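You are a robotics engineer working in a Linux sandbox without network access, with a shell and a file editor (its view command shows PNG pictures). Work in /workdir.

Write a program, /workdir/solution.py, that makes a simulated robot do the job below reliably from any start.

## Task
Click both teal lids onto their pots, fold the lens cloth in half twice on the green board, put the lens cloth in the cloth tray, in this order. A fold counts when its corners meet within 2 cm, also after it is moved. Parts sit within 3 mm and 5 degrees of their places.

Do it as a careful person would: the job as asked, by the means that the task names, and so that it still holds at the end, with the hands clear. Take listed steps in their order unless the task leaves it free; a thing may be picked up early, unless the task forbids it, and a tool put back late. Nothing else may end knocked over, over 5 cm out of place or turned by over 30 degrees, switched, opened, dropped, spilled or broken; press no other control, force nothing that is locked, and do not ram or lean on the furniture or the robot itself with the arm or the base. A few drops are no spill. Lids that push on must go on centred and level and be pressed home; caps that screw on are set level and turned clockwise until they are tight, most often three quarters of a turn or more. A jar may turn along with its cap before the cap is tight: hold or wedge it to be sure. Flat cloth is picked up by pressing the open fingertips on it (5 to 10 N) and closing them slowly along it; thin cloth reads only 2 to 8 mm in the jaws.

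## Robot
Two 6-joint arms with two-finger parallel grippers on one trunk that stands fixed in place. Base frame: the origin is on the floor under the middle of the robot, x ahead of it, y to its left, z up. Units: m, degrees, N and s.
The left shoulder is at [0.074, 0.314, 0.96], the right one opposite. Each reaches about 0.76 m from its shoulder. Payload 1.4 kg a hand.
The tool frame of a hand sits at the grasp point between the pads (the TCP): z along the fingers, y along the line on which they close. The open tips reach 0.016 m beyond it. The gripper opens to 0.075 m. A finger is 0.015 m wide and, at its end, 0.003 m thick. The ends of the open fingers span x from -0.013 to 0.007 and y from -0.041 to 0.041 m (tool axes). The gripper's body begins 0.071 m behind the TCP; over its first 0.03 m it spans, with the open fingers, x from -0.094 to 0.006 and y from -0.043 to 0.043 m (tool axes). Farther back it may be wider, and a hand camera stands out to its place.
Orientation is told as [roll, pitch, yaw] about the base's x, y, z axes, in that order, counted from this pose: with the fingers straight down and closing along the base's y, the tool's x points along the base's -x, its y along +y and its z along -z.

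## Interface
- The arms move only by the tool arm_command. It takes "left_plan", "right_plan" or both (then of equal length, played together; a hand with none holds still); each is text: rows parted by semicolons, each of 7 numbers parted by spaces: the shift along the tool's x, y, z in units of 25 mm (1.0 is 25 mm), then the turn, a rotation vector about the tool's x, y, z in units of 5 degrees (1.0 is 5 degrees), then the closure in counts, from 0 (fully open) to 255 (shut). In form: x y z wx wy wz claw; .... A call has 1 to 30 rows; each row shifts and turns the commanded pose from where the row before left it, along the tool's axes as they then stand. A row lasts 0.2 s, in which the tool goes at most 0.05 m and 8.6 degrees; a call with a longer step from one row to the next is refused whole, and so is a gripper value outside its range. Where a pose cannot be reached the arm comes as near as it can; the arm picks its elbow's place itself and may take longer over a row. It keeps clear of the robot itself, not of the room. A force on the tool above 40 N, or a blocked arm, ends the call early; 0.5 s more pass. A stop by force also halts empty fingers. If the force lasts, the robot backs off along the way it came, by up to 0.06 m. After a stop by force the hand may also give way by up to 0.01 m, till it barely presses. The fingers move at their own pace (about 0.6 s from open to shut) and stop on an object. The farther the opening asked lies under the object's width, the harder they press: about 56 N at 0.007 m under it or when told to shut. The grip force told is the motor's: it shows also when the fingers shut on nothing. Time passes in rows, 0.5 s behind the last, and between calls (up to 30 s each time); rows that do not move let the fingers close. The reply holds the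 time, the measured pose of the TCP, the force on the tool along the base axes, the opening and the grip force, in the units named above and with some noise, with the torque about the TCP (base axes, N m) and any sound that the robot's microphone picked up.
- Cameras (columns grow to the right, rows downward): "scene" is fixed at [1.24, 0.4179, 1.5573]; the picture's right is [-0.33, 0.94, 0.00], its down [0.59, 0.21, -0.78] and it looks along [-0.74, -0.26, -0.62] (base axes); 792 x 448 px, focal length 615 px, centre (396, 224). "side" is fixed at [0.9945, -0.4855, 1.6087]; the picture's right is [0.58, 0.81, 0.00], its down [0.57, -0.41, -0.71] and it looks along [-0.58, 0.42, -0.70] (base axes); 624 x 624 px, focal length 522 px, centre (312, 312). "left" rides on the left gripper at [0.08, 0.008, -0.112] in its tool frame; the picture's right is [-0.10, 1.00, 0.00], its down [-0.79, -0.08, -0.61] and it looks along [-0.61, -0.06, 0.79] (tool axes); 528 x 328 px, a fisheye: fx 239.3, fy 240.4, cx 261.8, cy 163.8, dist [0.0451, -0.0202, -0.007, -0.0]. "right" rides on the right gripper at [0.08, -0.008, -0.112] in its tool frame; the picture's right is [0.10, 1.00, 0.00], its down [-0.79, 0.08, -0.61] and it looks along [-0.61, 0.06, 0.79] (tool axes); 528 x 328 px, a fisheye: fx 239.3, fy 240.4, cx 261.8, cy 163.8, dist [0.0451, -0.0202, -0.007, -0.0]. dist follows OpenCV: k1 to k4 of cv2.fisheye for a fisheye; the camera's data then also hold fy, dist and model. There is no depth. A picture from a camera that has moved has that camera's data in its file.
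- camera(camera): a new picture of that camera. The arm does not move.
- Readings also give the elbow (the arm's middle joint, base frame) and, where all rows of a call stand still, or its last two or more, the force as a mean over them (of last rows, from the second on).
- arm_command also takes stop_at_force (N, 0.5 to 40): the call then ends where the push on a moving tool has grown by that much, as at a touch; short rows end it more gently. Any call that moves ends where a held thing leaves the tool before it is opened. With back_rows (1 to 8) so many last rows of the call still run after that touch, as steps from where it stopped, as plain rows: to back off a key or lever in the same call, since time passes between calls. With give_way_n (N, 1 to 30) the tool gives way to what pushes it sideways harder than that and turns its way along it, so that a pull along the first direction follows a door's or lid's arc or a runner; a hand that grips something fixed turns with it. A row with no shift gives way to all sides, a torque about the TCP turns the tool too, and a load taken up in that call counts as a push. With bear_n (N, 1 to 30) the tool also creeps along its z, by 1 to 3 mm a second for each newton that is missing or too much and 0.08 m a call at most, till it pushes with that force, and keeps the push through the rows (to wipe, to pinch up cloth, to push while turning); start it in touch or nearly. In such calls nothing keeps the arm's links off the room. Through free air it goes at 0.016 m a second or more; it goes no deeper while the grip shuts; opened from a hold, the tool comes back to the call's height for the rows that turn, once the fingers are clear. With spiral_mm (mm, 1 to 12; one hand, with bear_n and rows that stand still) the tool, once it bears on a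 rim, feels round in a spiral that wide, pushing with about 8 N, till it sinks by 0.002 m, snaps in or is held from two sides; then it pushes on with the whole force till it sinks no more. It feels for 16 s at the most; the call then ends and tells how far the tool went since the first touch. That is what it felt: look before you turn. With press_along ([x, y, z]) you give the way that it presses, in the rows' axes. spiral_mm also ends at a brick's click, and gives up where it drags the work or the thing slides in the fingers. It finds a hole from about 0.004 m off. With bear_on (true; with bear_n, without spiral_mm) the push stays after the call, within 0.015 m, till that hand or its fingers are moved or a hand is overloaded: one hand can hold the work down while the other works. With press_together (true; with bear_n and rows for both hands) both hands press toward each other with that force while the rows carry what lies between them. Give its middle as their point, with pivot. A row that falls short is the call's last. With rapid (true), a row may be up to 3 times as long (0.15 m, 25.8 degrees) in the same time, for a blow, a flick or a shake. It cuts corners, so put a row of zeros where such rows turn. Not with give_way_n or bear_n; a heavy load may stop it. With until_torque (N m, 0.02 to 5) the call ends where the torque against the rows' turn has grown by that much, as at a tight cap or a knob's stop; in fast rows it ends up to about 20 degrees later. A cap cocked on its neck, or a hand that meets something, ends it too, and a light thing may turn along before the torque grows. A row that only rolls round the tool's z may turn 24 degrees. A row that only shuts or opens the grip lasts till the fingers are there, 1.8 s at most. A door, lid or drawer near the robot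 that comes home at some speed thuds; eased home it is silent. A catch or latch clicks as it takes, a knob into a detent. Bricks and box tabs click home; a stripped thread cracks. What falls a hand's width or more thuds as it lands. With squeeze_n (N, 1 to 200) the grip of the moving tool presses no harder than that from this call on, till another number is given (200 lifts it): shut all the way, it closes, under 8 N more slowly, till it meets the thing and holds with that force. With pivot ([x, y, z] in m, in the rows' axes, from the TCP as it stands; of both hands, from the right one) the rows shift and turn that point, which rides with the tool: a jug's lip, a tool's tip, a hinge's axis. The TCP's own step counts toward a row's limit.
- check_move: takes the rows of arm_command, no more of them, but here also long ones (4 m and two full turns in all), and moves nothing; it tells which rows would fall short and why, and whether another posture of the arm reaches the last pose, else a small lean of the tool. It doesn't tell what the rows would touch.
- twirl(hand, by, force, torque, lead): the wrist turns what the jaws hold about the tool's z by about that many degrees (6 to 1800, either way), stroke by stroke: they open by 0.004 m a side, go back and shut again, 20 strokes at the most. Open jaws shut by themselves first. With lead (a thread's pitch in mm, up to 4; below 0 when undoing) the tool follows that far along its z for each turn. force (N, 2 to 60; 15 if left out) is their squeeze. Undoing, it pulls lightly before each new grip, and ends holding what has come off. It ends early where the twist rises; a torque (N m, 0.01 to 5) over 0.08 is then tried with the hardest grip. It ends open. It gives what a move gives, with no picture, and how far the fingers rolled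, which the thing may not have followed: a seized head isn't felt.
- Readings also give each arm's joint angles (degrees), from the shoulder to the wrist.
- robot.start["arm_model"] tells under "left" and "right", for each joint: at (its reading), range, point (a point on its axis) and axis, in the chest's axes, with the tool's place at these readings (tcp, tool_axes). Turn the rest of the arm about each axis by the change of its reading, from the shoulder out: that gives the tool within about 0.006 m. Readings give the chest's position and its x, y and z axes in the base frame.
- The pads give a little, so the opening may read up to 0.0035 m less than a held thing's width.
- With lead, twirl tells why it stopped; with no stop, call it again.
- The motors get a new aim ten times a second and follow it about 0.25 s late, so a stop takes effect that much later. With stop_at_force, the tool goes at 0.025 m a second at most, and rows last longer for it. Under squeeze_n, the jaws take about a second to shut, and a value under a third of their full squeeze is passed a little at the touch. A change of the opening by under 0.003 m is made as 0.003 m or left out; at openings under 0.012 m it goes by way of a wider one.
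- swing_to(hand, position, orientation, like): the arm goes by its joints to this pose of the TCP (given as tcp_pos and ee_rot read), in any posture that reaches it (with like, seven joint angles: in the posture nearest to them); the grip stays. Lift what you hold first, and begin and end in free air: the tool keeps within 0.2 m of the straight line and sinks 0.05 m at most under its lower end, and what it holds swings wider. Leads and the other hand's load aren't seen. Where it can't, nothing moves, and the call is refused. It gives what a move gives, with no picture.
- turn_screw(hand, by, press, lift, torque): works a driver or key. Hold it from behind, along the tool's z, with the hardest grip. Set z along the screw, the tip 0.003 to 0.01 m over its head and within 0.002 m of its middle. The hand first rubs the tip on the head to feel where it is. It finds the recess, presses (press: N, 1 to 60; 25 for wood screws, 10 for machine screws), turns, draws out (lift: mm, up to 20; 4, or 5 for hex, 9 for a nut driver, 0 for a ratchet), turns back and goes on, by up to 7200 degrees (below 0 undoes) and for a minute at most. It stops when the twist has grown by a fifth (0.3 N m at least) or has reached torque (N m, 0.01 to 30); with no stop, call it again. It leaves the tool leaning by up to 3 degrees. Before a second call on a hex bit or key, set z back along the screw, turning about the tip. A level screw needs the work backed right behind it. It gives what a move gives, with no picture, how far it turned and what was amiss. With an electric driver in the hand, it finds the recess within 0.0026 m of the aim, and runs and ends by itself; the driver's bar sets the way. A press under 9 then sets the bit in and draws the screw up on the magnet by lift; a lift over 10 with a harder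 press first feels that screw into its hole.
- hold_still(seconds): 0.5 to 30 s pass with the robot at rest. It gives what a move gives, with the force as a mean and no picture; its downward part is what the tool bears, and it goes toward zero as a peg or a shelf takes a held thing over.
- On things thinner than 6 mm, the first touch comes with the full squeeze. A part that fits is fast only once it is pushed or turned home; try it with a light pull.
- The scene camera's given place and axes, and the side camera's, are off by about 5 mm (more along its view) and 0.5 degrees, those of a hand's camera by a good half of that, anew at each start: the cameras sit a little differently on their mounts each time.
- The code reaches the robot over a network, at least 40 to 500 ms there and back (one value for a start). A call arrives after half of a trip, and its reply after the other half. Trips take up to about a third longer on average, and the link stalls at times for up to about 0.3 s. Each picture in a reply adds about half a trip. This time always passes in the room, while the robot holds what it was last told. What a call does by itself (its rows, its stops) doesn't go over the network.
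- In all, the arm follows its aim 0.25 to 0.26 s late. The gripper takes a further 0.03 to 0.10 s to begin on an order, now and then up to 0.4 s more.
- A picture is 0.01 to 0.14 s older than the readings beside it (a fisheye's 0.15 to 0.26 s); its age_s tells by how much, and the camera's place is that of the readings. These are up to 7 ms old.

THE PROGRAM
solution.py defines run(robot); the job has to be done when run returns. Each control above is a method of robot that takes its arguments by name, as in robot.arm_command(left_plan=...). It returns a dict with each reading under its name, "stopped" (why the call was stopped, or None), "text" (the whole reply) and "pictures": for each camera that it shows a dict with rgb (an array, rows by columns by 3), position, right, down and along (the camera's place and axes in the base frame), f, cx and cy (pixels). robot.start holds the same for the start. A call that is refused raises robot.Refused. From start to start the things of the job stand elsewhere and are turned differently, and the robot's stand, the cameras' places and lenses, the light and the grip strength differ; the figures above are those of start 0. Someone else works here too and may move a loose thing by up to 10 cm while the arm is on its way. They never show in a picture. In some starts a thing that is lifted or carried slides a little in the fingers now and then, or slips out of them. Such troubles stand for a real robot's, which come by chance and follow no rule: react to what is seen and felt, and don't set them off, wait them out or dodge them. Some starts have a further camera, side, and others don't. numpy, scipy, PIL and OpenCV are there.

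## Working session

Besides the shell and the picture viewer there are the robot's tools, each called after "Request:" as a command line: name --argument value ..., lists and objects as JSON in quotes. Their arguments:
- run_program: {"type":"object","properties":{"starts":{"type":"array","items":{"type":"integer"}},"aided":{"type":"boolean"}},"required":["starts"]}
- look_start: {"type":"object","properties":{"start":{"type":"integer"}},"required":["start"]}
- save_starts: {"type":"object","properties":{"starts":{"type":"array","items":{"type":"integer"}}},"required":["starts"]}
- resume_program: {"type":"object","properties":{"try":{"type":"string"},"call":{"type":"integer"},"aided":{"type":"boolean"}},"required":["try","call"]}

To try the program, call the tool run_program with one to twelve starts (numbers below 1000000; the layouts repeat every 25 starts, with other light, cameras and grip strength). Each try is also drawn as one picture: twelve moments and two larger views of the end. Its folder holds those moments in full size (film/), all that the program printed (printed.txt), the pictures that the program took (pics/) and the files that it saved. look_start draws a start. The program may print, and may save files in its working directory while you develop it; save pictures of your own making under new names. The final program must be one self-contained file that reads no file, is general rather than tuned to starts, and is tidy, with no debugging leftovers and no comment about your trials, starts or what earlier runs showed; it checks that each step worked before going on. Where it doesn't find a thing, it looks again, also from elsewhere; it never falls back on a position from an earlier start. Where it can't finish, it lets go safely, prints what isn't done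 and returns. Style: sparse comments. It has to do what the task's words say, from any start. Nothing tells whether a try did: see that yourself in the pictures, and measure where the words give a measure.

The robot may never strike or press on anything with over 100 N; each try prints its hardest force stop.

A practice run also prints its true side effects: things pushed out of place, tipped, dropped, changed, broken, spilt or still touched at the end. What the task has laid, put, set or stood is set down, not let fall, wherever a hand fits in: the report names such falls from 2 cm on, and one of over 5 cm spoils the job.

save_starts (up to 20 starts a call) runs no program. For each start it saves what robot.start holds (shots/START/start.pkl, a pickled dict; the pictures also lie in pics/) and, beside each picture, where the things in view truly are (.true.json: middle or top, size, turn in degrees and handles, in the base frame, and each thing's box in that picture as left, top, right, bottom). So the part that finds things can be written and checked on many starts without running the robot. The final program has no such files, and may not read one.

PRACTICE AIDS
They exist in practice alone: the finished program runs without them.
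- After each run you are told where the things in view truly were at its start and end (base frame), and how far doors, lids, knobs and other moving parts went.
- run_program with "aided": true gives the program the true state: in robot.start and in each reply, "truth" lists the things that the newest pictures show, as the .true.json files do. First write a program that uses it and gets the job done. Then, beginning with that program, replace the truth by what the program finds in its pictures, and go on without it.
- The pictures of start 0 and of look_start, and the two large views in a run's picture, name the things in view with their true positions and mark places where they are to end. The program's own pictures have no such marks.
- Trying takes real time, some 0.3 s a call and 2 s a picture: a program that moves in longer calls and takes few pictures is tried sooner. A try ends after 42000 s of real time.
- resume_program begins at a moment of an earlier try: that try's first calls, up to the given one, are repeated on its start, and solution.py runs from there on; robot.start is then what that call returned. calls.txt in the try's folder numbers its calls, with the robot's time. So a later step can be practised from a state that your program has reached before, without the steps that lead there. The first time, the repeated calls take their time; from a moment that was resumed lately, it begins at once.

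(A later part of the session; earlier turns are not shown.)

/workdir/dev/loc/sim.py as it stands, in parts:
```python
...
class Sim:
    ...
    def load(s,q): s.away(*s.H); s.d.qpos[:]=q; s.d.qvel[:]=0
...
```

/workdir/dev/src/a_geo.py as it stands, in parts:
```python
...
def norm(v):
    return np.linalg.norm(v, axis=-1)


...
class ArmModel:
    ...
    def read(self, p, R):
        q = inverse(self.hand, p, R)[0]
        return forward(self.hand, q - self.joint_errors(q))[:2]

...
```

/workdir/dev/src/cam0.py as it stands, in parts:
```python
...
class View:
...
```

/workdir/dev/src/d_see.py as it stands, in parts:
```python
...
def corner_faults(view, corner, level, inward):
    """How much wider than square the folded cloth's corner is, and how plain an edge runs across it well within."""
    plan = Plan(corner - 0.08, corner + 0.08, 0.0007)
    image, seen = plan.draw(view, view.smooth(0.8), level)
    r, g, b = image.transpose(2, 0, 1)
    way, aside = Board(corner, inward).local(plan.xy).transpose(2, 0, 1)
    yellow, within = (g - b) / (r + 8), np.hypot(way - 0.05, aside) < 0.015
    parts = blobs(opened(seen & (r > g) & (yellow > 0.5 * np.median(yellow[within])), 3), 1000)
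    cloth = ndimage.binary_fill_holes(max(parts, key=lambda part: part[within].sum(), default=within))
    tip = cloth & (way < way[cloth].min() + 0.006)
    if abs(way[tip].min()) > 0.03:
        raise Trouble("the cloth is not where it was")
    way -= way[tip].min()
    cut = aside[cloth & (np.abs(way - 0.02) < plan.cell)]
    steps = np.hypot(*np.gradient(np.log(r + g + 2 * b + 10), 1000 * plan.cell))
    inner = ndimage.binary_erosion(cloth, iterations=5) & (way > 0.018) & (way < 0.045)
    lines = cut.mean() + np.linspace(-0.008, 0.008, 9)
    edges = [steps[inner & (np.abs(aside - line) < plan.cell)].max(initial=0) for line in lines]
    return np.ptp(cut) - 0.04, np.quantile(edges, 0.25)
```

Request:
run_program --starts '[0,16,20,8,2,5,17,21,24,9,12,23]' --aided true

```text
start 0: the program ran to its end; ended at 1076 s after 678 calls; force stops 0; side effects: none; picture: runs/188_start0/film.png
truly, at the start (base frame, m): lens pad holder middle [0.554, 0.279, 0.774], turned -89.0 degrees; teal lid middle [0.434, 0.369, 0.756], turned -79.0 degrees; teal lid middle [0.454, 0.281, 0.756], turned -73.0 degrees; lens cloth middle [0.469, -0.308, 0.77], its own corners [[0.567, -0.278, 0.751], [0.519, -0.367, 0.751], [0.489, -0.356, 0.781], [0.36, -0.224, 0.751]], 30% lying open; green board top [0.494, -0.007, 0.762], turned -92.0 degrees; cloth tray top [0.45, 0.581, 0.754], turned -89.0 degrees; green board middle [0.494, -0.007, 0.756], turned -92.0 degrees; cloth tray middle [0.45, 0.581, 0.76], turned -89.0 degrees
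truly, at the end (base frame, m): lens pad holder middle [0.549, 0.279, 0.774], turned -90.0 degrees; teal lid middle [0.549, 0.239, 0.797], turned -98.0 degrees; teal lid middle [0.549, 0.319, 0.797], turned -69.0 degrees; lens cloth middle [0.454, 0.59, 0.758], its own corners [[0.524, 0.521, 0.759], [0.53, 0.518, 0.756], [0.53, 0.517, 0.755], [0.531, 0.523, 0.759]], 27% lying open; green board top [0.494, -0.008, 0.762], turned -92.0 degrees; cloth tray top [0.45, 0.581, 0.754], turned -89.0 degrees; antistatic bag middle [0.38, -0.56, 0.761], turned -100.0 degrees; cloth tray middle [0.45, 0.581, 0.76], turned -89.0 degrees; grey instrument box middle [0.215, -0.725, 0.845], turned -86.0 degrees; antistatic bag middle [0.55, -0.535, 0.77], turned -78.0 degrees; stubby power driver middle [0.493, -0.675, 0.772], turned -28.0 degrees; relay middle [0.649, -0.296, 0.765], turned -82.0 degrees; capacitor middle [0.664, -0.379, 0.77], turned -82.0 degrees; terminal block middle [0.657, -0.338, 0.76], turned -82.0 degrees
Beginning the cloth anew: again.
Beginning the cloth anew: again.

start 16: the program ran to its end; ended at 941 s after 614 calls; force stops 0; side effects: none; picture: runs/188_start16/film.png
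truly, at the start (base frame, m): lens pad holder middle [0.506, 0.173, 0.774], turned 57.0 degrees; teal lid middle [0.371, 0.213, 0.756], turned -93.0 degrees; teal lid middle [0.397, 0.137, 0.756], turned -98.0 degrees; lens cloth middle [0.422, -0.41, 0.771], its own corners [[0.513, -0.365, 0.751], [0.475, -0.455, 0.752], [0.446, -0.436, 0.781], [0.31, -0.323, 0.751]], 28% lying open; green board top [0.469, -0.115, 0.762], turned -89.0 degrees; cloth tray top [0.413, 0.415, 0.754], turned -79.0 degrees; green board middle [0.469, -0.115, 0.756], turned -89.0 degrees; cloth tray middle [0.413, 0.415, 0.76], turned -79.0 degrees; memory chip middle [0.604, 0.544, 0.757], turned -90.0 degrees
truly, at the end (base frame, m): lens pad holder middle [0.504, 0.174, 0.774], turned 58.0 degrees; teal lid middle [0.482, 0.14, 0.797], turned -99.0 degrees; teal lid middle [0.525, 0.208, 0.797], turned -84.0 degrees; lens cloth middle [0.407, -0.087, 0.764], its own corners [[0.478, 0.072, 0.763], [0.464, -0.222, 0.763], [0.475, -0.237, 0.767], [0.474, 0.067, 0.77]], 50% lying open; green board top [0.469, -0.115, 0.762], turned -89.0 degrees; cloth tray top [0.413, 0.415, 0.754], turned -79.0 degrees; cloth tray middle [0.413, 0.415, 0.76], turned -79.0 degrees; antistatic bag middle [0.33, -0.71, 0.761], turned -100.0 degrees; relay middle [0.599, -0.446, 0.765], turned -82.0 degrees; terminal block middle [0.607, -0.488, 0.76], turned -82.0 degrees; green board middle [0.469, -0.115, 0.756], turned -89.0 degrees; antistatic bag middle [0.5, -0.685, 0.77], turned -78.0 degrees; capacitor middle [0.614, -0.529, 0.77], turned -82.0 degrees; memory chip middle [0.604, 0.544, 0.757], turned -90.0 degrees; relay middle [0.635, -0.441, 0.765], turned -82.0 degrees; open parts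 tray middle [0.625, -0.485, 0.767], turned -82.0 degrees
Beginning the cloth anew: again.
Beginning the cloth anew: the first fold is off the middle.

start 20: the program ran to its end; ended at 938 s after 632 calls; force stops 0; side effects: none; picture: runs/188_start20/film.png
truly, at the start (base frame, m): lens pad holder middle [0.555, 0.238, 0.774], turned -90.0 degrees; teal lid middle [0.425, 0.248, 0.756], turned -89.0 degrees; teal lid middle [0.451, 0.178, 0.756], turned -94.0 degrees; lens cloth middle [0.459, -0.35, 0.768], its own corners [[0.558, -0.321, 0.76], [0.531, -0.405, 0.751], [0.473, -0.389, 0.785], [0.388, -0.283, 0.751]], 27% lying open; green board top [0.52, -0.065, 0.762], turned -95.0 degrees; cloth tray top [0.465, 0.473, 0.754], turned -84.0 degrees; cloth tray middle [0.465, 0.473, 0.76], turned -84.0 degrees; green board middle [0.52, -0.065, 0.756], turned -95.0 degrees
truly, at the end (base frame, m): lens pad holder middle [0.55, 0.239, 0.774], turned -90.0 degrees; teal lid middle [0.55, 0.279, 0.797], turned -81.0 degrees; teal lid middle [0.55, 0.199, 0.797], turned -25.0 degrees; lens cloth middle [0.466, 0.495, 0.757], its own corners [[0.538, 0.425, 0.755], [0.539, 0.424, 0.756], [0.545, 0.426, 0.756], [0.531, 0.436, 0.771]], 27% lying open; green board top [0.52, -0.066, 0.762], turned -95.0 degrees; cloth tray top [0.465, 0.473, 0.754], turned -84.0 degrees; cloth tray middle [0.465, 0.473, 0.76], turned -84.0 degrees; antistatic bag middle [0.38, -0.66, 0.761], turned -100.0 degrees; antistatic bag middle [0.55, -0.635, 0.77], turned -78.0 degrees; relay middle [0.649, -0.396, 0.765], turned -82.0 degrees
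Beginning the cloth anew: the corners do not meet.
Beginning the cloth anew: again.

start 8: the program ran to its end; ended at 998 s after 686 calls; force stops 0; side effects: none; picture: runs/188_start8/film.png
truly, at the start (base frame, m): lens pad holder middle [0.548, 0.194, 0.774], turned -89.0 degrees; teal lid middle [0.439, 0.269, 0.756], turned -108.0 degrees; teal lid middle [0.451, 0.156, 0.756], turned -110.0 degrees; lens cloth middle [0.478, -0.4, 0.774], its own corners [[0.576, -0.399, 0.757], [0.509, -0.465, 0.751], [0.507, -0.44, 0.76], [0.416, -0.283, 0.751]], 27% lying open; green board top [0.514, -0.088, 0.762], turned -92.0 degrees; cloth tray top [0.478, 0.444, 0.754], turned -87.0 degrees; cloth tray middle [0.478, 0.444, 0.76], turned -87.0 degrees; green board middle [0.514, -0.088, 0.756], turned -92.0 degrees
truly, at the end (base frame, m): lens pad holder middle [0.548, 0.194, 0.774], turned -89.0 degrees; teal lid middle [0.548, 0.154, 0.797], turned -121.0 degrees; teal lid middle [0.547, 0.234, 0.797], turned -98.0 degrees; lens cloth middle [0.485, 0.461, 0.758], its own corners [[0.556, 0.385, 0.757], [0.544, 0.398, 0.757], [0.558, 0.387, 0.755], [0.558, 0.39, 0.758]], 25% lying open; green board top [0.514, -0.089, 0.762], turned -92.0 degrees; cloth tray top [0.478, 0.444, 0.754], turned -87.0 degrees; cloth tray middle [0.478, 0.444, 0.76], turned -87.0 degrees; antistatic bag middle [0.38, -0.66, 0.761], turned -100.0 degrees; antistatic bag middle [0.55, -0.635, 0.77], turned -78.0 degrees; relay middle [0.649, -0.396, 0.765], turned -82.0 degrees; terminal block middle [0.657, -0.438, 0.76], turned -82.0 degrees
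Beginning the cloth anew: again.
Beginning the cloth anew: again.

start 2: the program ran to its end; ended at 797 s after 496 calls; force stops 0; side effects: none; picture: runs/188_start2/film.png
truly, at the start (base frame, m): lens pad holder middle [0.572, 0.31, 0.774], turned 7.0 degrees; teal lid middle [0.448, 0.355, 0.756], turned -97.0 degrees; teal lid middle [0.429, 0.282, 0.756], turned -96.0 degrees; lens cloth middle [0.476, -0.309, 0.769], its own corners [[0.568, -0.243, 0.757], [0.55, -0.348, 0.751], [0.53, -0.355, 0.769], [0.346, -0.274, 0.753]], 29% lying open; green board top [0.541, 0.052, 0.762], turned -89.0 degrees; cloth tray top [0.47, 0.565, 0.754], turned -73.0 degrees; cloth tray middle [0.47, 0.565, 0.76], turned -73.0 degrees; green board middle [0.541, 0.052, 0.756], turned -89.0 degrees
truly, at the end (base frame, m): lens pad holder middle [0.572, 0.31, 0.774], turned 7.0 degrees; teal lid middle [0.611, 0.315, 0.797], turned -120.0 degrees; teal lid middle [0.532, 0.305, 0.797], turned -78.0 degrees; lens cloth middle [0.439, 0.074, 0.764], its own corners [[0.5, 0.235, 0.769], [0.507, -0.08, 0.763], [0.518, -0.076, 0.765], [0.5, 0.238, 0.769]], 50% lying open; green board top [0.54, 0.05, 0.762], turned -88.0 degrees; cloth tray top [0.47, 0.565, 0.754], turned -73.0 degrees; antistatic bag middle [0.38, -0.56, 0.761], turned -100.0 degrees; cloth tray middle [0.47, 0.565, 0.76], turned -73.0 degrees; grey instrument box middle [0.215, -0.725, 0.845], turned -86.0 degrees; antistatic bag middle [0.55, -0.535, 0.77], turned -78.0 degrees; stubby power driver middle [0.493, -0.675, 0.772], turned -28.0 degrees; capacitor middle [0.664, -0.379, 0.77], turned -82.0 degrees; relay middle [0.649, -0.296, 0.765], turned -82.0 degrees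; terminal block middle [0.657, -0.338, 0.76], turned -82.0 degrees
Beginning the cloth anew: again.
Beginning the cloth anew: the first fold is uneven.

start 5: the program ran to its end; ended at 1056 s after 699 calls; force stops 0; side effects: none; picture: runs/188_start5/film.png
truly, at the start (base frame, m): lens pad holder middle [0.48, 0.22, 0.774], turned -97.0 degrees; teal lid middle [0.392, 0.256, 0.756], turned -82.0 degrees; teal lid middle [0.376, 0.174, 0.756], turned -92.0 degrees; lens cloth middle [0.427, -0.42, 0.769], its own corners [[0.541, -0.418, 0.751], [0.458, -0.487, 0.752], [0.46, -0.465, 0.792], [0.368, -0.289, 0.751]], 26% lying open; green board top [0.454, -0.082, 0.762], turned -85.0 degrees; cloth tray top [0.419, 0.457, 0.754], turned -72.0 degrees; green board middle [0.454, -0.082, 0.756], turned -85.0 degrees; cloth tray middle [0.419, 0.457, 0.76], turned -72.0 degrees; memory chip middle [0.604, 0.594, 0.757], turned -90.0 degrees; relay middle [0.599, -0.396, 0.765], turned -82.0 degrees; microchip middle [0.604, 0.646, 0.757], turned -90.0 degrees
truly, at the end (base frame, m): lens pad holder middle [0.48, 0.221, 0.774], turned -97.0 degrees; teal lid middle [0.484, 0.261, 0.797], turned -65.0 degrees; teal lid middle [0.475, 0.181, 0.797], turned -86.0 degrees; lens cloth middle [0.403, 0.463, 0.757], its own corners [[0.463, 0.382, 0.755], [0.463, 0.385, 0.755], [0.473, 0.382, 0.757], [0.476, 0.388, 0.764]], 26% lying open; green board top [0.454, -0.082, 0.762], turned -85.0 degrees; cloth tray top [0.419, 0.457, 0.754], turned -72.0 degrees; cloth tray middle [0.419, 0.457, 0.76], turned -72.0 degrees; antistatic bag middle [0.33, -0.66, 0.761], turned -100.0 degrees; relay middle [0.599, -0.396, 0.765], turned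 -82.0 degrees; antistatic bag middle [0.5, -0.635, 0.77], turned -78.0 degrees; terminal block middle [0.607, -0.438, 0.76], turned -82.0 degrees; capacitor middle [0.614, -0.479, 0.77], turned -82.0 degrees; open parts tray middle [0.625, -0.435, 0.767], turned -82.0 degrees; relay middle [0.635, -0.391, 0.765], turned -82.0 degrees; terminal block middle [0.639, -0.433, 0.76], turned -82.0 degrees; green board middle [0.454, -0.082, 0.756], turned -85.0 degrees
Beginning the cloth anew: again.
Beginning the cloth anew: the cloth is not wholly in the tray.

start 17: the program ran to its end; ended at 888 s after 504 calls; force stops 0; side effects: none; picture: runs/188_start17/film.png
truly, at the start (base frame, m): lens pad holder middle [0.617, 0.142, 0.774], turned 6.0 degrees; teal lid middle [0.499, 0.18, 0.756], turned -89.0 degrees; teal lid middle [0.469, 0.089, 0.756], turned -84.0 degrees; lens cloth middle [0.556, -0.477, 0.769], its own corners [[0.655, -0.427, 0.755], [0.643, -0.528, 0.751], [0.567, -0.592, 0.78], [0.479, -0.406, 0.751]], 30% lying open; green board top [0.567, -0.198, 0.762], turned -96.0 degrees; cloth tray top [0.539, 0.358, 0.754], turned -86.0 degrees; cloth tray middle [0.539, 0.358, 0.76], turned -86.0 degrees; green board middle [0.567, -0.198, 0.756], turned -96.0 degrees
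truly, at the end (base frame, m): lens pad holder middle [0.615, 0.143, 0.774], turned 6.0 degrees; teal lid middle [0.655, 0.147, 0.797], turned -89.0 degrees; teal lid middle [0.576, 0.139, 0.797], turned -74.0 degrees; lens cloth middle [0.476, -0.154, 0.765], its own corners [[0.568, -0.011, 0.768], [0.543, -0.3, 0.784], [0.509, -0.322, 0.763], [0.57, -0.015, 0.762]], 51% lying open; green board top [0.567, -0.199, 0.762], turned -96.0 degrees; cloth tray top [0.539, 0.358, 0.754], turned -86.0 degrees; cloth tray middle [0.539, 0.358, 0.76], turned -86.0 degrees; green board middle [0.567, -0.199, 0.756], turned -96.0 degrees
truly, parts that move: chip programmer write button slides from 0 (shut) to 2 (open) mm: -0 at the start, -0 to -0 on the way, -0 at the end
Beginning the cloth anew: again.
Beginning the cloth anew: the first fold is uneven.

start 21: the program ran to its end; ended at 808 s after 465 calls; force stops 0; side effects: none; picture: runs/188_start21/film.png
truly, at the start (base frame, m): lens pad holder middle [0.592, 0.104, 0.774], turned -84.0 degrees; teal lid middle [0.48, 0.151, 0.756], turned -83.0 degrees; teal lid middle [0.494, 0.071, 0.756], turned -98.0 degrees; lens cloth middle [0.509, -0.508, 0.771], its own corners [[0.616, -0.493, 0.759], [0.571, -0.564, 0.751], [0.506, -0.561, 0.781], [0.426, -0.425, 0.751]], 29% lying open; green board top [0.546, -0.179, 0.762], turned -93.0 degrees; cloth tray top [0.546, 0.337, 0.754], turned -92.0 degrees; cloth tray middle [0.546, 0.337, 0.76], turned -92.0 degrees; green board middle [0.546, -0.179, 0.756], turned -93.0 degrees
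truly, at the end (base frame, m): lens pad holder middle [0.593, 0.108, 0.774], turned -84.0 degrees; teal lid middle [0.589, 0.148, 0.797], turned -80.0 degrees; teal lid middle [0.597, 0.068, 0.797], turned -95.0 degrees; lens cloth middle [0.479, 0.013, 0.771], its own corners [[0.482, 0.119, 0.751], [0.508, 0.08, 0.762], [0.555, -0.115, 0.763], [0.505, 0.031, 0.755]], 26% lying open; green board top [0.546, -0.179, 0.762], turned -93.0 degrees; cloth tray top [0.546, 0.337, 0.754], turned -92.0 degrees; cloth tray middle [0.546, 0.337, 0.76], turned -92.0 degrees; green board middle [0.546, -0.179, 0.756], turned -93.0 degrees
Beginning the cloth anew: stopped in row 12 (left hand): the arm was blocked; the commanded pose is now the measured one.
Beginning the cloth anew: the first fold is off the middle.

start 24: the program ran to its end; ended at 1184 s after 771 calls; force stops 0; side effects: none; picture: runs/188_start24/film.png
truly, at the start (base frame, m): lens pad holder middle [0.57, 0.094, 0.774], turned 37.0 degrees; teal lid middle [0.449, 0.153, 0.756], turned -80.0 degrees; teal lid middle [0.442, 0.064, 0.756], turned -69.0 degrees; lens cloth middle [0.465, -0.514, 0.769], its own corners [[0.581, -0.49, 0.755], [0.527, -0.573, 0.752], [0.473, -0.557, 0.779], [0.388, -0.417, 0.751]], 30% lying open; green board top [0.526, -0.183, 0.762], turned -90.0 degrees; cloth tray top [0.461, 0.348, 0.754], turned -83.0 degrees; cloth tray middle [0.461, 0.348, 0.76], turned -83.0 degrees; green board middle [0.526, -0.183, 0.756], turned -90.0 degrees; memory chip middle [0.654, 0.494, 0.757], turned -90.0 degrees; microchip middle [0.654, 0.546, 0.757], turned -90.0 degrees
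truly, at the end (base frame, m): lens pad holder middle [0.569, 0.094, 0.774], turned 37.0 degrees; teal lid middle [0.537, 0.07, 0.797], turned -85.0 degrees; teal lid middle [0.601, 0.119, 0.797], turned -57.0 degrees; lens cloth middle [0.468, 0.363, 0.757], its own corners [[0.544, 0.299, 0.764], [0.543, 0.292, 0.755], [0.541, 0.294, 0.761], [0.541, 0.284, 0.762]], 26% lying open; green board top [0.526, -0.183, 0.762], turned -90.0 degrees; cloth tray top [0.461, 0.348, 0.754], turned -83.0 degrees; cloth tray middle [0.461, 0.348, 0.76], turned -83.0 degrees; green board middle [0.526, -0.183, 0.756], turned -90.0 degrees; antistatic bag middle [0.38, -0.76, 0.761], turned -100.0 degrees
Beginning the cloth anew: the folded cloth is not square.
Beginning the cloth anew: the folded cloth is not square.

start 9: the program ran to its end; ended at 747 s after 471 calls; force stops 0; side effects: none; picture: runs/188_start9/film.png
truly, at the start (base frame, m): lens pad holder middle [0.547, 0.153, 0.774], turned -90.0 degrees; teal lid middle [0.418, 0.221, 0.756], turned -73.0 degrees; teal lid middle [0.462, 0.141, 0.756], turned -77.0 degrees; lens cloth middle [0.473, -0.387, 0.771], its own corners [[0.576, -0.346, 0.756], [0.539, -0.44, 0.752], [0.475, -0.41, 0.798], [0.385, -0.319, 0.751]], 27% lying open; green board top [0.524, -0.128, 0.762], turned -91.0 degrees; cloth tray top [0.479, 0.432, 0.754], turned -90.0 degrees; cloth tray middle [0.479, 0.432, 0.76], turned -90.0 degrees; green board middle [0.524, -0.128, 0.756], turned -91.0 degrees
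truly, at the end (base frame, m): lens pad holder middle [0.546, 0.153, 0.774], turned -90.0 degrees; teal lid middle [0.546, 0.113, 0.797], turned -82.0 degrees; teal lid middle [0.546, 0.193, 0.797], turned -68.0 degrees; lens cloth middle [0.525, -0.227, 0.778], its own corners [[0.502, -0.153, 0.772], [0.538, -0.127, 0.784], [0.42, -0.218, 0.776], [0.458, -0.265, 0.763]], 21% lying open; green board top [0.524, -0.129, 0.762], turned -91.0 degrees; cloth tray top [0.479, 0.432, 0.754], turned -90.0 degrees; cloth tray middle [0.479, 0.432, 0.76], turned -90.0 degrees; antistatic bag middle [0.38, -0.71, 0.761], turned -100.0 degrees; green board middle [0.524, -0.129, 0.756], turned -91.0 degrees; relay middle [0.649, -0.446, 0.765], turned -82.0 degrees
truly, parts that move: chip programmer write button slides from 0 (shut) to 2 (open) mm: -0 at the start, -0 to -0 on the way, -0 at the end
Beginning the cloth anew: again.
Beginning the cloth anew: no further corner is in reach.

start 12: the program ran to its end; ended at 820 s after 482 calls; force stops 0; side effects: none; picture: runs/188_start12/film.png
truly, at the start (base frame, m): lens pad holder middle [0.552, 0.231, 0.774], turned -78.0 degrees; teal lid middle [0.455, 0.271, 0.756], turned -86.0 degrees; teal lid middle [0.425, 0.176, 0.756], turned -93.0 degrees; lens cloth middle [0.48, -0.369, 0.771], its own corners [[0.58, -0.324, 0.772], [0.554, -0.421, 0.751], [0.51, -0.39, 0.765], [0.357, -0.313, 0.753]], 27% lying open; green board top [0.511, -0.067, 0.762], turned -97.0 degrees; cloth tray top [0.45, 0.444, 0.754], turned -92.0 degrees; cloth tray middle [0.45, 0.444, 0.76], turned -92.0 degrees; green board middle [0.511, -0.067, 0.756], turned -97.0 degrees
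truly, at the end (base frame, m): lens pad holder middle [0.551, 0.233, 0.774], turned -78.0 degrees; teal lid middle [0.542, 0.272, 0.797], turned -81.0 degrees; teal lid middle [0.559, 0.193, 0.797], turned -69.0 degrees; lens cloth middle [0.428, -0.141, 0.774], its own corners [[0.452, -0.008, 0.763], [0.455, -0.065, 0.765], [0.502, -0.161, 0.784], [0.453, -0.135, 0.784]], 27% lying open; green board top [0.511, -0.067, 0.762], turned -97.0 degrees; cloth tray top [0.45, 0.444, 0.754], turned -92.0 degrees; cloth tray middle [0.45, 0.444, 0.76], turned -92.0 degrees; antistatic bag middle [0.38, -0.66, 0.761], turned -100.0 degrees; antistatic bag middle [0.55, -0.635, 0.77], turned -78.0 degrees; relay middle [0.649, -0.396, 0.765], turned -82.0 degrees
Beginning the cloth anew: again.
Beginning the cloth anew: no further corner is in reach.

start 23: the program ran to its end; ended at 799 s after 476 calls; force stops 0; side effects: none; picture: runs/188_start23/film.png
truly, at the start (base frame, m): lens pad holder middle [0.493, 0.167, 0.774], turned -91.0 degrees; teal lid middle [0.407, 0.211, 0.756], turned -84.0 degrees; teal lid middle [0.38, 0.118, 0.756], turned -95.0 degrees; lens cloth middle [0.415, -0.444, 0.767], its own corners [[0.524, -0.422, 0.752], [0.455, -0.5, 0.752], [0.433, -0.473, 0.78], [0.354, -0.338, 0.751]], 28% lying open; green board top [0.446, -0.136, 0.762], turned -90.0 degrees; cloth tray top [0.4, 0.384, 0.754], turned -89.0 degrees; cloth tray middle [0.4, 0.384, 0.76], turned -89.0 degrees; green board middle [0.446, -0.136, 0.756], turned -90.0 degrees; memory chip middle [0.604, 0.544, 0.757], turned -90.0 degrees; microchip middle [0.604, 0.596, 0.757], turned -90.0 degrees; chip tray middle [0.62, 0.57, 0.753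], turned -90.0 degrees; memory chip middle [0.636, 0.57, 0.757], turned -90.0 degrees
truly, at the end (base frame, m): lens pad holder middle [0.491, 0.168, 0.774], turned -91.0 degrees; teal lid middle [0.491, 0.128, 0.797], turned -92.0 degrees; teal lid middle [0.492, 0.208, 0.797], turned -77.0 degrees; lens cloth middle [0.425, -0.104, 0.763], its own corners [[0.495, -0.259, 0.764], [0.498, 0.054, 0.767], [0.499, 0.052, 0.762], [0.499, -0.26, 0.763]], 51% lying open; green board top [0.446, -0.136, 0.762], turned -90.0 degrees; cloth tray top [0.4, 0.384, 0.754], turned -89.0 degrees; cloth tray middle [0.4, 0.384, 0.76], turned -89.0 degrees; relay middle [0.599, -0.446, 0.765], turned -82.0 degrees; green board middle [0.446, -0.136, 0.756], turned -90.0 degrees; antistatic bag middle [0.33, -0.71, 0.761], turned -100.0 degrees; terminal block middle [0.607, -0.488, 0.76], turned -82.0 degrees; relay middle [0.635, -0.441, 0.765], turned -82.0 degrees; capacitor middle [0.614, -0.529, 0.77], turned -82.0 degrees; open parts tray middle [0.625, -0.485, 0.767], turned -82.0 degrees; antistatic bag middle [0.5, -0.685, 0.77], turned -78.0 degrees; terminal block middle [0.639, -0.483, 0.76], turned -82.0 degrees
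Beginning the cloth anew: the first fold is off the middle.
Beginning the cloth anew: the way under the cloth is barred.
```

```bash
cd /workdir/dev; python3 st.py - 188
```

```text
   0 lids@73 mpTTp s366 F^pp s245 Fpp s284 l l H8[215] H11[232] Q22[276] c11/04 Q13[327] TT12[354]| c8/03 X[362]again| ppTpp s381 F^p s265 Fpp s283 l l H15[526] H14[543] Q10[588] c4/02 Q7[638] TT8[666]| c4/02 X[674]again| t t1071
   2 lids@73 pTp s371 F^p s259 Fpp s284 l l H8[181] H6[198] Q9[243] c5/03 Q7[294] TT9[321]| c7/03 X[329]again| pmpTp s388 F^p s260 Fpp s282 l l H11[491] X[492]the first fold is unev| t t788
   5 lids@81 pTmp s389 F^mp s267 Fmmpp s280 l l H8[219] H7[236] Q16[277] c7/04 Q7[328] TT7[356]| c5/03 X[364]again| ppTTmp s344 F^p s221 Fpmp s276 l l H11[547] H7[564] Q14[613] c12/03 Q17[664] TT17[693]| X[695]is not wholly in the t| t t1051
   8 lids@68 pTp s355 F^mp s262 Fpp s282 l l H4[191] H5[208] Q13[255] c9/03 Q17[306] TT13[335]| c7/02 X[343]again| pppTpp s380 F^mp s266 Fpp s282 l l H18[530] H15[547] Q16[591] c8/02 Q19[642] TT18[674]| c4/02 X[682]again| t t994
   9 lids@73 ppTp s377 F^p s258 Fpp s277 l l H5[194] H5[211] Q19[257] c8/02 Q20[308] TT19[340]| c11/02 X[348]again| mppTTTp s215 F X[462]no further corner is i| t t722
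  12 lids@134 pTp s386 F^mp s263 Fpp s284 l l H9[229] H6[246] Q20[292] c7/09 Q14[343] TT14[373]| c8/03 X[381]again| ppTTp s261 F X[473]no further corner is i| t t787
  16 lids@147 pTp s359 F^mp s259 Fpp s286 l l H17[256] H17[273] Q15[319] c9/07 Q13[370] TT14[396]| c7/07 X[404]again| ppTp s379 F^pp s270 F f p f p s257 Fpp s282 l l X[610]the first fold is off | t t936
  17 lids@86 pTTp s387 F^p s219 Fpp s276 l l H19[193] H11[210] Q13[256] c9/02 Q15[307] TT6[335]| c5/03 X[343]again| ppTp s342 F^p s238 Fpp s242 l l H45[499] X[500]the first fold is unev| t t876
  20 lids@111 pTTp s386 F^p s251 Fpp s278 l l H20[221] H15[238] Q24[285] c25/02 Q24[329] X[330]the corners do not mee| pTmp s385 F^mp s280 Fpp s282 l l H20[478] H20[495] Q25[539] c7/05 Q22[590] TT23[620]| c4/09 X[628]again| t t933
  21 lids@111 pTTp s379 F^p s256 F f mp f mp s249 F f p f p X[286]stopped in row 12 (lef| pTTTp s271 F^p s204 Fpmp s393 l l l l X[461]the first fold is off | t t803
  23 lids@79 mmpTTp s358 F^pp s307 Fmpp s344 l l l l X[241]the first fold is off | ppTp s387 F^mp s261 F f p f pp s270 Fpp s281 l l H9[444] H5[461] X[472]the way under is barre| t t791
  24 lids@106 pTmp s355 F^p s244 Fpp s270 l l H3[220] H5[237] Q23[284] c9/04 Q15[335] TT19[364]| X[365]the folded cloth is no| ppTp s368 F^mp s268 F f mp f p s267 Fpmp s276 l l H16[600] H11[617] Q17[657] c9/05 Q16[708] Q20[733] TT15[766]| X[767]the folded cloth is no| t t1175
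```

```bash
cd /workdir/dev; mv close.pkl close_old.pkl; python3 cm.py 188; python3 fo.py 2 188 | sed 's/wx.*rag/rag/' | tr -s ' ' | tr '\n' ' ' | sed 's/ \([0-9]*:[0-9]* j\)/\n\1/g'; echo; grep -h -E 'tray box|in tray' ../runs/188_start*/notes.txt | sed 's/jut.*//; s/^[^ ]* [^ ]* *//' | tr '\n' ' ' | sed 's/tray box/\n/g'; grep -B8 -A1 blocked ../runs/188_start21/notes.txt | cut -c1-200 | head -12;  grep -B4 barred ../runs/188_start23/notes.txt | cut -c1-200
```

```text
0:185 j13 w20 r145/-25   Q22[276] rag2 [[1,-9,0],[-3,12,6],[0,-4,-3],[2,0,-3]]   Q13[327] rag3 [[-1,-5,0],[0,6,6],[0,-3,-3],[1,1,-3]] w23   T12[354] rag2 [[0,-4,0],[-1,7,5],[1,-2,-3],[1,-2,-2]]
0:496 j12 w20 r146/-25   Q10[588] rag2 [[-5,2,3],[2,4,2],[2,-3,-3],[2,-2,-2]]   Q7[638] rag2 [[-5,1,1],[2,3,2],[1,-2,-2],[2,-1,-2]] w23   T8[666] rag5 [[-5,1,2],[2,3,2],[1,-3,-2],[1,-2,-1]]
2:151 j8 w18 r147/-25   Q9[243] rag2 [[2,-1,1],[2,5,2],[-3,-1,-2],[-2,-3,-1]]   Q7[294] rag3 [[0,1,1],[2,3,1],[-2,-2,-1],[-1,-3,0]] w24   T9[321] rag3 [[-1,0,0],[2,4,4],[-2,-1,-2],[0,-2,-1]]
2:463 j2
5:181 j5 w18 r149/-20   Q16[277] rag3 [[1,3,6],[0,4,7],[-1,-2,-8],[0,-4,-5]]   Q7[328] rag2 [[3,0,2],[2,2,3],[-3,0,-3],[-2,-2,-2]] w40   T7[356] rag6 [[-1,-2,2],[3,3,1],[-2,1,-2],[0,-2,-1]]
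5:509 j12 w20 r144/-20   Q14[613] rag3 [[3,-5,-2],[6,4,5],[-6,-2,-2],[-3,3,-2]]   Q17[664] rag4 [[4,-5,-2],[9,1,5],[-7,-1,-2],[-6,5,-2]] w35   T17[693] rag7 [[4,-3,-1],[8,3,6],[-6,-2,-3],[-6,1,-3]]
8:162 j10 w19 r150/-20   Q13[255] rag3 [[1,-6,0],[-1,4,8],[2,-1,-4],[-2,2,-3]]   Q17[306] rag5 [[1,-3,-2],[3,-4,8],[2,-1,-4],[-6,7,-3]] w38   T13[335] rag3 [[2,-1,-1],[4,3,7],[1,-2,-4],[-6,1,-3]]
8:501 j13 w19 r144/-25   Q16[591] rag2 [[2,0,4],[0,2,4],[4,-6,-7],[-7,3,0]]   Q19[642] rag3 [[2,-2,1],[7,0,1],[2,-3,-2],[-11,6,1]] w45   T18[674] rag3 [[2,-5,0],[4,0,1],[4,-3,-2],[-10,8,0]]
9:164 j10 w19 r151/-7   Q19[257] rag3 [[4,-10,0],[5,-1,4],[-6,6,-2],[-2,6,-1]]   Q20[308] rag4 [[3,-8,0],[9,-5,1],[-7,6,-1],[-6,7,-1]] w19   T19[340] rag4 [[6,0,1],[9,2,2],[-9,-1,-2],[-7,-1,-2]]
12:201 j11 w20 r148/-25   Q20[292] rag2 [[0,1,5],[-4,4,9],[2,-3,-10],[1,-2,-4]]   Q14[343] rag2 [[-1,1,1],[-1,2,8],[1,-2,-5],[1,-1,-3]] w35   T14[373] rag2 [[-1,0,1],[-1,3,8],[1,-1,-6],[1,-2,-3]]
16:226 j16 w19 r141/-20   Q15[319] rag2 [[5,-5,4],[-5,7,7],[0,-2,-6],[-1,0,-5]]   Q13[370] rag2 [[5,-4,-1],[-4,4,5],[-1,0,-3],[-1,1,-2]] w35   T14[396] rag3 [[6,-2,1],[-5,7,3],[-1,-3,-2],[1,-3,-1]] 16:586
17:163 j15 w20 r140/5   Q13[256] rag2 [[0,-8,-1],[5,4,3],[-4,1,-1],[-1,3,-1]]   Q15[307] rag2 [[-1,-8,1],[10,1,1],[-5,2,-1],[-4,5,-1]] w20   T6[335] rag5 [[1,-2,1],[3,1,2],[-2,1,-2],[-3,0,-1]]
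17:473 j14
20:192 j13 w18 r148/-25   Q24[285] rag3 [[-4,-12,3],[8,8,2],[-6,-5,-3],[1,9,-2]]   Q24[329] [[-5,-12,2],[11,6,4],[-6,-3,-3],[0,9,-2]]
20:451 j13 w18 r147/-25   Q25[539] rag2 [[6,-3,-4],[-7,9,13],[0,-4,-4],[2,-2,-4]]   Q22[590] rag4 [[7,-3,-4],[-4,8,11],[-3,-3,-4],[-1,-1,-4]] w40   T23[620] rag6 [[7,-1,-4],[-8,8,12],[0,-3,-5],[1,-4,-4]] 21:407 23:195
23:416 j14
24:190 j14 w20 r138/5   Q23[284] rag2 [[3,-5,0],[-15,2,5],[5,-1,-3],[7,3,-3]]   Q15[335] rag2 [[2,-5,2],[-10,3,1],[3,-1,-2],[5,3,-2]] w22   T19[364] rag6 [[1,-5,2],[-12,5,2],[5,1,-2],[6,0,-1]]
24:562 j17 w19 r140/7   Q17[657] rag3 [[-3,-10,2],[2,5,5],[1,-1,-7],[-1,7,1]]   Q16[708] rag2 [[-2,-10,-1],[2,5,3],[1,-1,-3],[-1,6,0]] w79 w22   T15[766] rag8 [[-1,-8,2],[2,7,4],[1,0,-6],[-1,2,1]] 

[150, 159] at[-70, 605] yaw4 rag2 wx[152, 149] wy[159, 158]  in tray [5, 14] out -19 
[153, 157] at[-70, 602] yaw4 rag5 wx[160, 150] wy[156, 157]  in tray [4, 11] out -23 
[156, 155] at[-126, 517] yaw5 rag2 wx[158, 155] wy[155, 154]  in tray [-2, 16] out -19 
[155, 159] at[-44, 551] yaw12 rag3 wx[154, 156] wy[159, 159]  in tray [7, 12] out -21 
[153, 169] at[-95, 579] yaw10 rag5 wx[155, 153] wy[161, 168]  in tray [2, 18] out -6 
[158, 156] at[-56, 538] yaw16 rag3 wx[158, 159] wy[155, 156]  in tray [6, 20] out -14 
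[160, 173] at[-113, 567] yaw8 rag6 wx[158, 163] wy[170, 169]  in tray [2, 20] out 3 
[149, 176] at[-69, 566] yaw7 rag6 wx[151, 149] wy[169, 181]  
[153, 165] at[-63, 554] yaw2 rag8 wx[161, 150] wy[176, 164]  
[153, 160] at[-2, 554] yaw2 rag6 wx[158, 151] wy[159, 162]  in tray [-8, 12] out -4 
[163, 164] at[-14, 555] yaw-10 rag7 wx[155, 173] wy[160, 170]  in tray [-20, 16] out 8 
[174, 157] at[-54, 549] yaw1 rag3 wx[173, 174] wy[156, 157]  in tray [6, 15] out -18 
[173, 156] at[-55, 554] yaw3 rag3 wx[169, 174] wy[156, 156]  in tray [6, 20] out -15 
[159, 159] at[-38, 573] yaw5 rag4 wx[157, 165] wy[159, 159]  in tray [8, 7] out -18 [151] t239 triangle tip[63, -5] a92 c2:3 dist270 [[-1, 36], [-145, 202], [66, -6], [-153, -187]] open 0.49 top 35 l:w0.002
[162] t254    pinch r yaw 35 tilt 15.0 off [0, -1, 5] [-1, 0, 5] w 0.002
[166] t260    stretch [236, 245, 251, 256]
[178] t285 flat area 0.88 tip[91, 155] a92 c0:2 tip[68, -150] a79 c3:2 [[91, 153], [-138, 144], [-155, -134], [68, -151]] open 0.79 top 35 l:w0.002
[178] t285    corner 4 -0.01
[178] t285    corner 26 -0.43
[186] t298 far tip[91, 150] a94 c0:4 [[91, 153], [-131, 147], [-150, -125], [68, -151]] open 0.81 top 25
[197] t319    pinch l yaw -4 tilt 55.0 off [-8, 4, -16] [-2, 5, -4] w 0.0
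[199] t324 STOP stopped in row 3 (left hand): the arm was blocked; the commanded pose is now the measured  [0.04]
[211] t345    pinch l yaw -4 tilt 55.0 off [-1, 0, 6] [-1, -1, 6] w 0.0018
--
[251] t409    corner 2 -0.04
[461] t773 half box[159, 322] at[-25, 33] yaw-1 rag2 wx[158, 158] wy[322, 324] jut 14 STAG [[1,-2,-5],[4,-1,-1]]  open 0.51 top 10
[469] t788 STOP stopped in row 3 (left hand): the force on the tool changed by as much as was asked; the c [0.0449]
[470] t790 STOP stopped in row 4 (left hand): the force on the tool changed by as much as was asked; the c [0.0449]
[471] t791 STOP stopped in row 4 (left hand): the force on the tool changed by as much as was asked; the c [0.0449]
[472] t791 SLIP the way under the cloth is barred [[47, -124], [54, 189], [55, 187], [51, -125]] open 0.51 top 10
```

View /workdir/dev/s1.png

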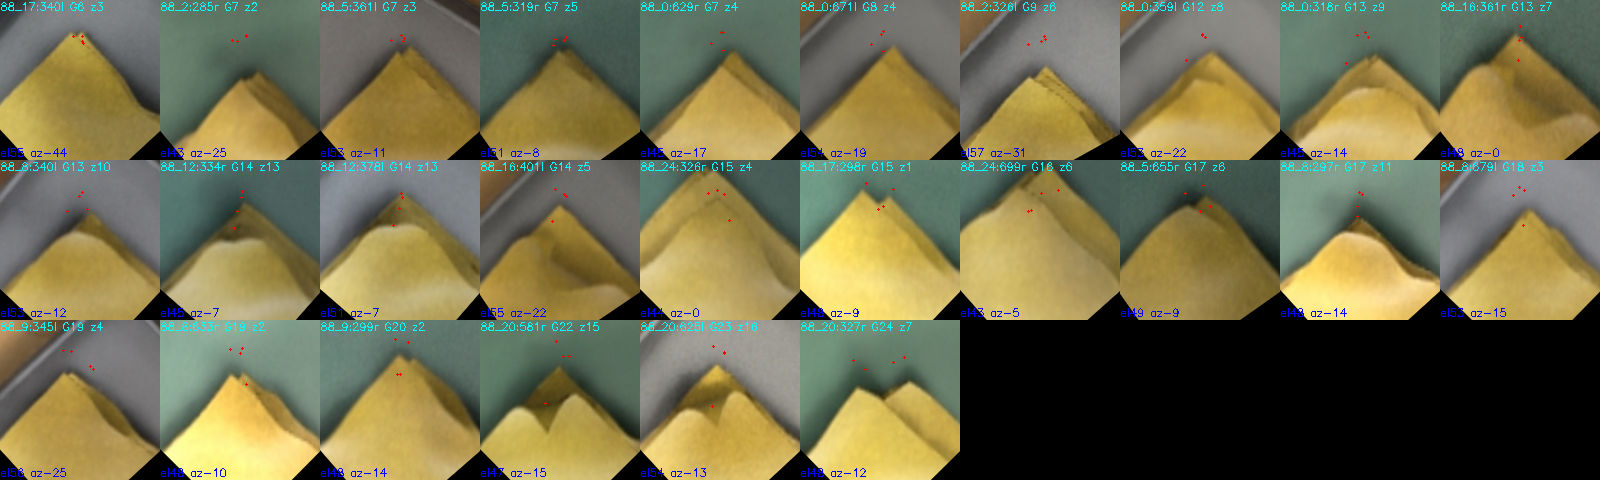

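```bash
cd /workdir/dev; sed -i 's/(way > 0.018) \& (way < 0.045)/(way > FROM) \& (way < 0.045)/; s/np.quantile(edges, 0.25)/np.quantile(edges, QU)/' src/d_see.py; cat > cn.py <<'E'
import pickle
exec(open('/workdir/dev/v.py').read().split("if __name__")[0])
S={**pickle.load(open('close.pkl','rb')),**pickle.load(open('close_old.pkl','rb'))}
for k,(d,T,inw) in sorted(S.items(),key=lambda kv:norm(kv[1][1][:,None]-kv[1][1][None]).max()):
    if k.startswith('79'): continue
    v=View.__new__(View); v.__dict__.update(d); G=norm(T[:,None]-T[None]).max(); o=[]
    for FROM,QU in ((.012,.5),(.015,.5),(.018,.25),(.018,.5),(.02,.5)):
        try: e,s=corner_faults(v,T[:,:2].mean(0),T[:,2].min()+.002,inw)
        except Trouble: e=s=-1
        o.append(int(s*100))
    if max(o)>5 or G>.016 or e>.009: print(k,'G%d z%d e%d'%(G*1000+.5,np.ptp(T[:,2])*1000,e*1000),*o,end=' | ')
E
python3 cn.py; echo; for r in 179 181 182 188; do python3 fo.py 2 $r; done > /tmp/fo.txt; python3 - <<'E'
import re,numpy as np
R=[]
for m in re.finditer(r' j(\d+) w(\d+) r(\d+)/(-?\d+) *\n +Q(\d+).*?(\[\[.*?\]\])',open('/tmp/fo.txt').read()):
    Q=np.array(eval(m[6])); 
    if int(m[5])<40: R.append([int(m[3]),int(m[4]),*((Q[0]+Q[1]-Q[2]-Q[3])/2)[:2],*(Q[0]-Q[3])[:2]])
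R=np.array(R); print(len(R)); 
for cols in ([1],[0,1]):
  A=np.c_[np.ones(len(R)),(R[:,:2]-(145,-25))[:,cols]]
  for k in (2,3,4,5):
    c=np.linalg.lstsq(A,R[:,k],rcond=None)[0]; print(k,c.round(2),R[:,k].std().round(1),(R[:,k]-A@c).std().round(1))
E
```

```text
88_2:285r G7 z2 e6 16 10 2 3 3 | 88_0:629r G7 z4 e4 11 6 1 2 2 | 82_10:318r G9 z3 e11 5 4 2 3 2 | 81_40:410l G10 z4 e7 7 2 2 2 2 | 81_40:363r G11 z6 e8 8 3 2 3 3 | 82_2:655r G11 z7 e4 9 7 4 6 4 | 88_0:359l G12 z8 e6 8 7 2 3 2 | 81_53:610l G13 z10 e6 8 2 2 2 2 | 82_2:697l G13 z10 e2 19 10 2 3 3 | 88_0:318r G13 z9 e10 17 17 4 4 3 | 88_16:361r G13 z7 e9 7 7 6 7 7 | 81_53:568r G13 z9 e2 14 10 2 6 2 | 82_8:455l G13 z12 e5 23 5 2 2 2 | 88_12:334r G14 z13 e5 25 25 11 13 4 | 88_12:378l G14 z13 e7 19 17 3 3 3 | 88_16:401l G14 z5 e6 9 9 8 9 9 | 82_8:412r G15 z12 e7 20 17 1 2 1 | 88_17:298r G15 z1 e9 2 2 2 2 2 | 88_24:699r G16 z6 e9 9 8 4 8 4 | 81_45:459r G16 z8 e6 5 3 3 3 3 | 82_0:284r G17 z16 e7 25 25 23 25 25 | 88_5:655r G17 z6 e12 3 3 3 3 3 | 88_8:297r G17 z11 e6 3 3 2 3 3 | 88_8:679l G18 z3 e4 1 1 1 1 1 | 88_9:345l G19 z4 e10 2 2 1 2 2 | 81_52:756r G19 z16 e0 30 30 28 30 30 | 82_20:468r G19 z14 e10 29 29 11 12 3 | 81_49:534r G19 z11 e7 14 14 14 14 14 | 88_8:633r G19 z2 e7 2 2 2 2 2 | 88_9:299r G20 z2 e9 2 2 2 2 2 | 82_0:325l G20 z18 e7 18 18 17 18 18 | 82_16:400r G21 z19 e8 15 15 15 15 15 | 88_20:581r G22 z15 e6 32 24 2 23 19 | 81_45:501l G22 z7 e10 6 5 3 3 3 | 81_45:524l G22 z7 e11 4 4 2 3 2 | 82_16:445l G23 z20 e5 23 23 20 23 23 | 81_46:509r G23 z16 e3 30 30 28 29 29 | 88_20:625l G23 z16 e4 23 13 9 13 9 | 88_20:327r G24 z7 e24 11 11 1 8 2 | 82_2:420r G26 z13 e6 24 24 13 24 17 | 81_50:481r G32 z16 e3 20 20 16 20 20 | 82_21:588r G53 z19 e7 22 22 6 9 6 | 82_24:580r G69 z10 e24 26 26 18 26 23 | 
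42
2 [ 0.51 -0.08] 5.6 5.6
3 [ 1.2  -0.19] 5.3 4.8
4 [ 0.92 -0.08] 4.9 4.8
5 [-4.73 -0.19] 7.7 7.4
2 [ 0.51  0.05 -0.08] 5.6 5.6
3 [ 1.23 -0.26 -0.23] 5.3 4.7
4 [ 0.94 -0.14 -0.11] 4.9 4.8
5 [-4.69 -0.35 -0.24] 7.7 7.2
```

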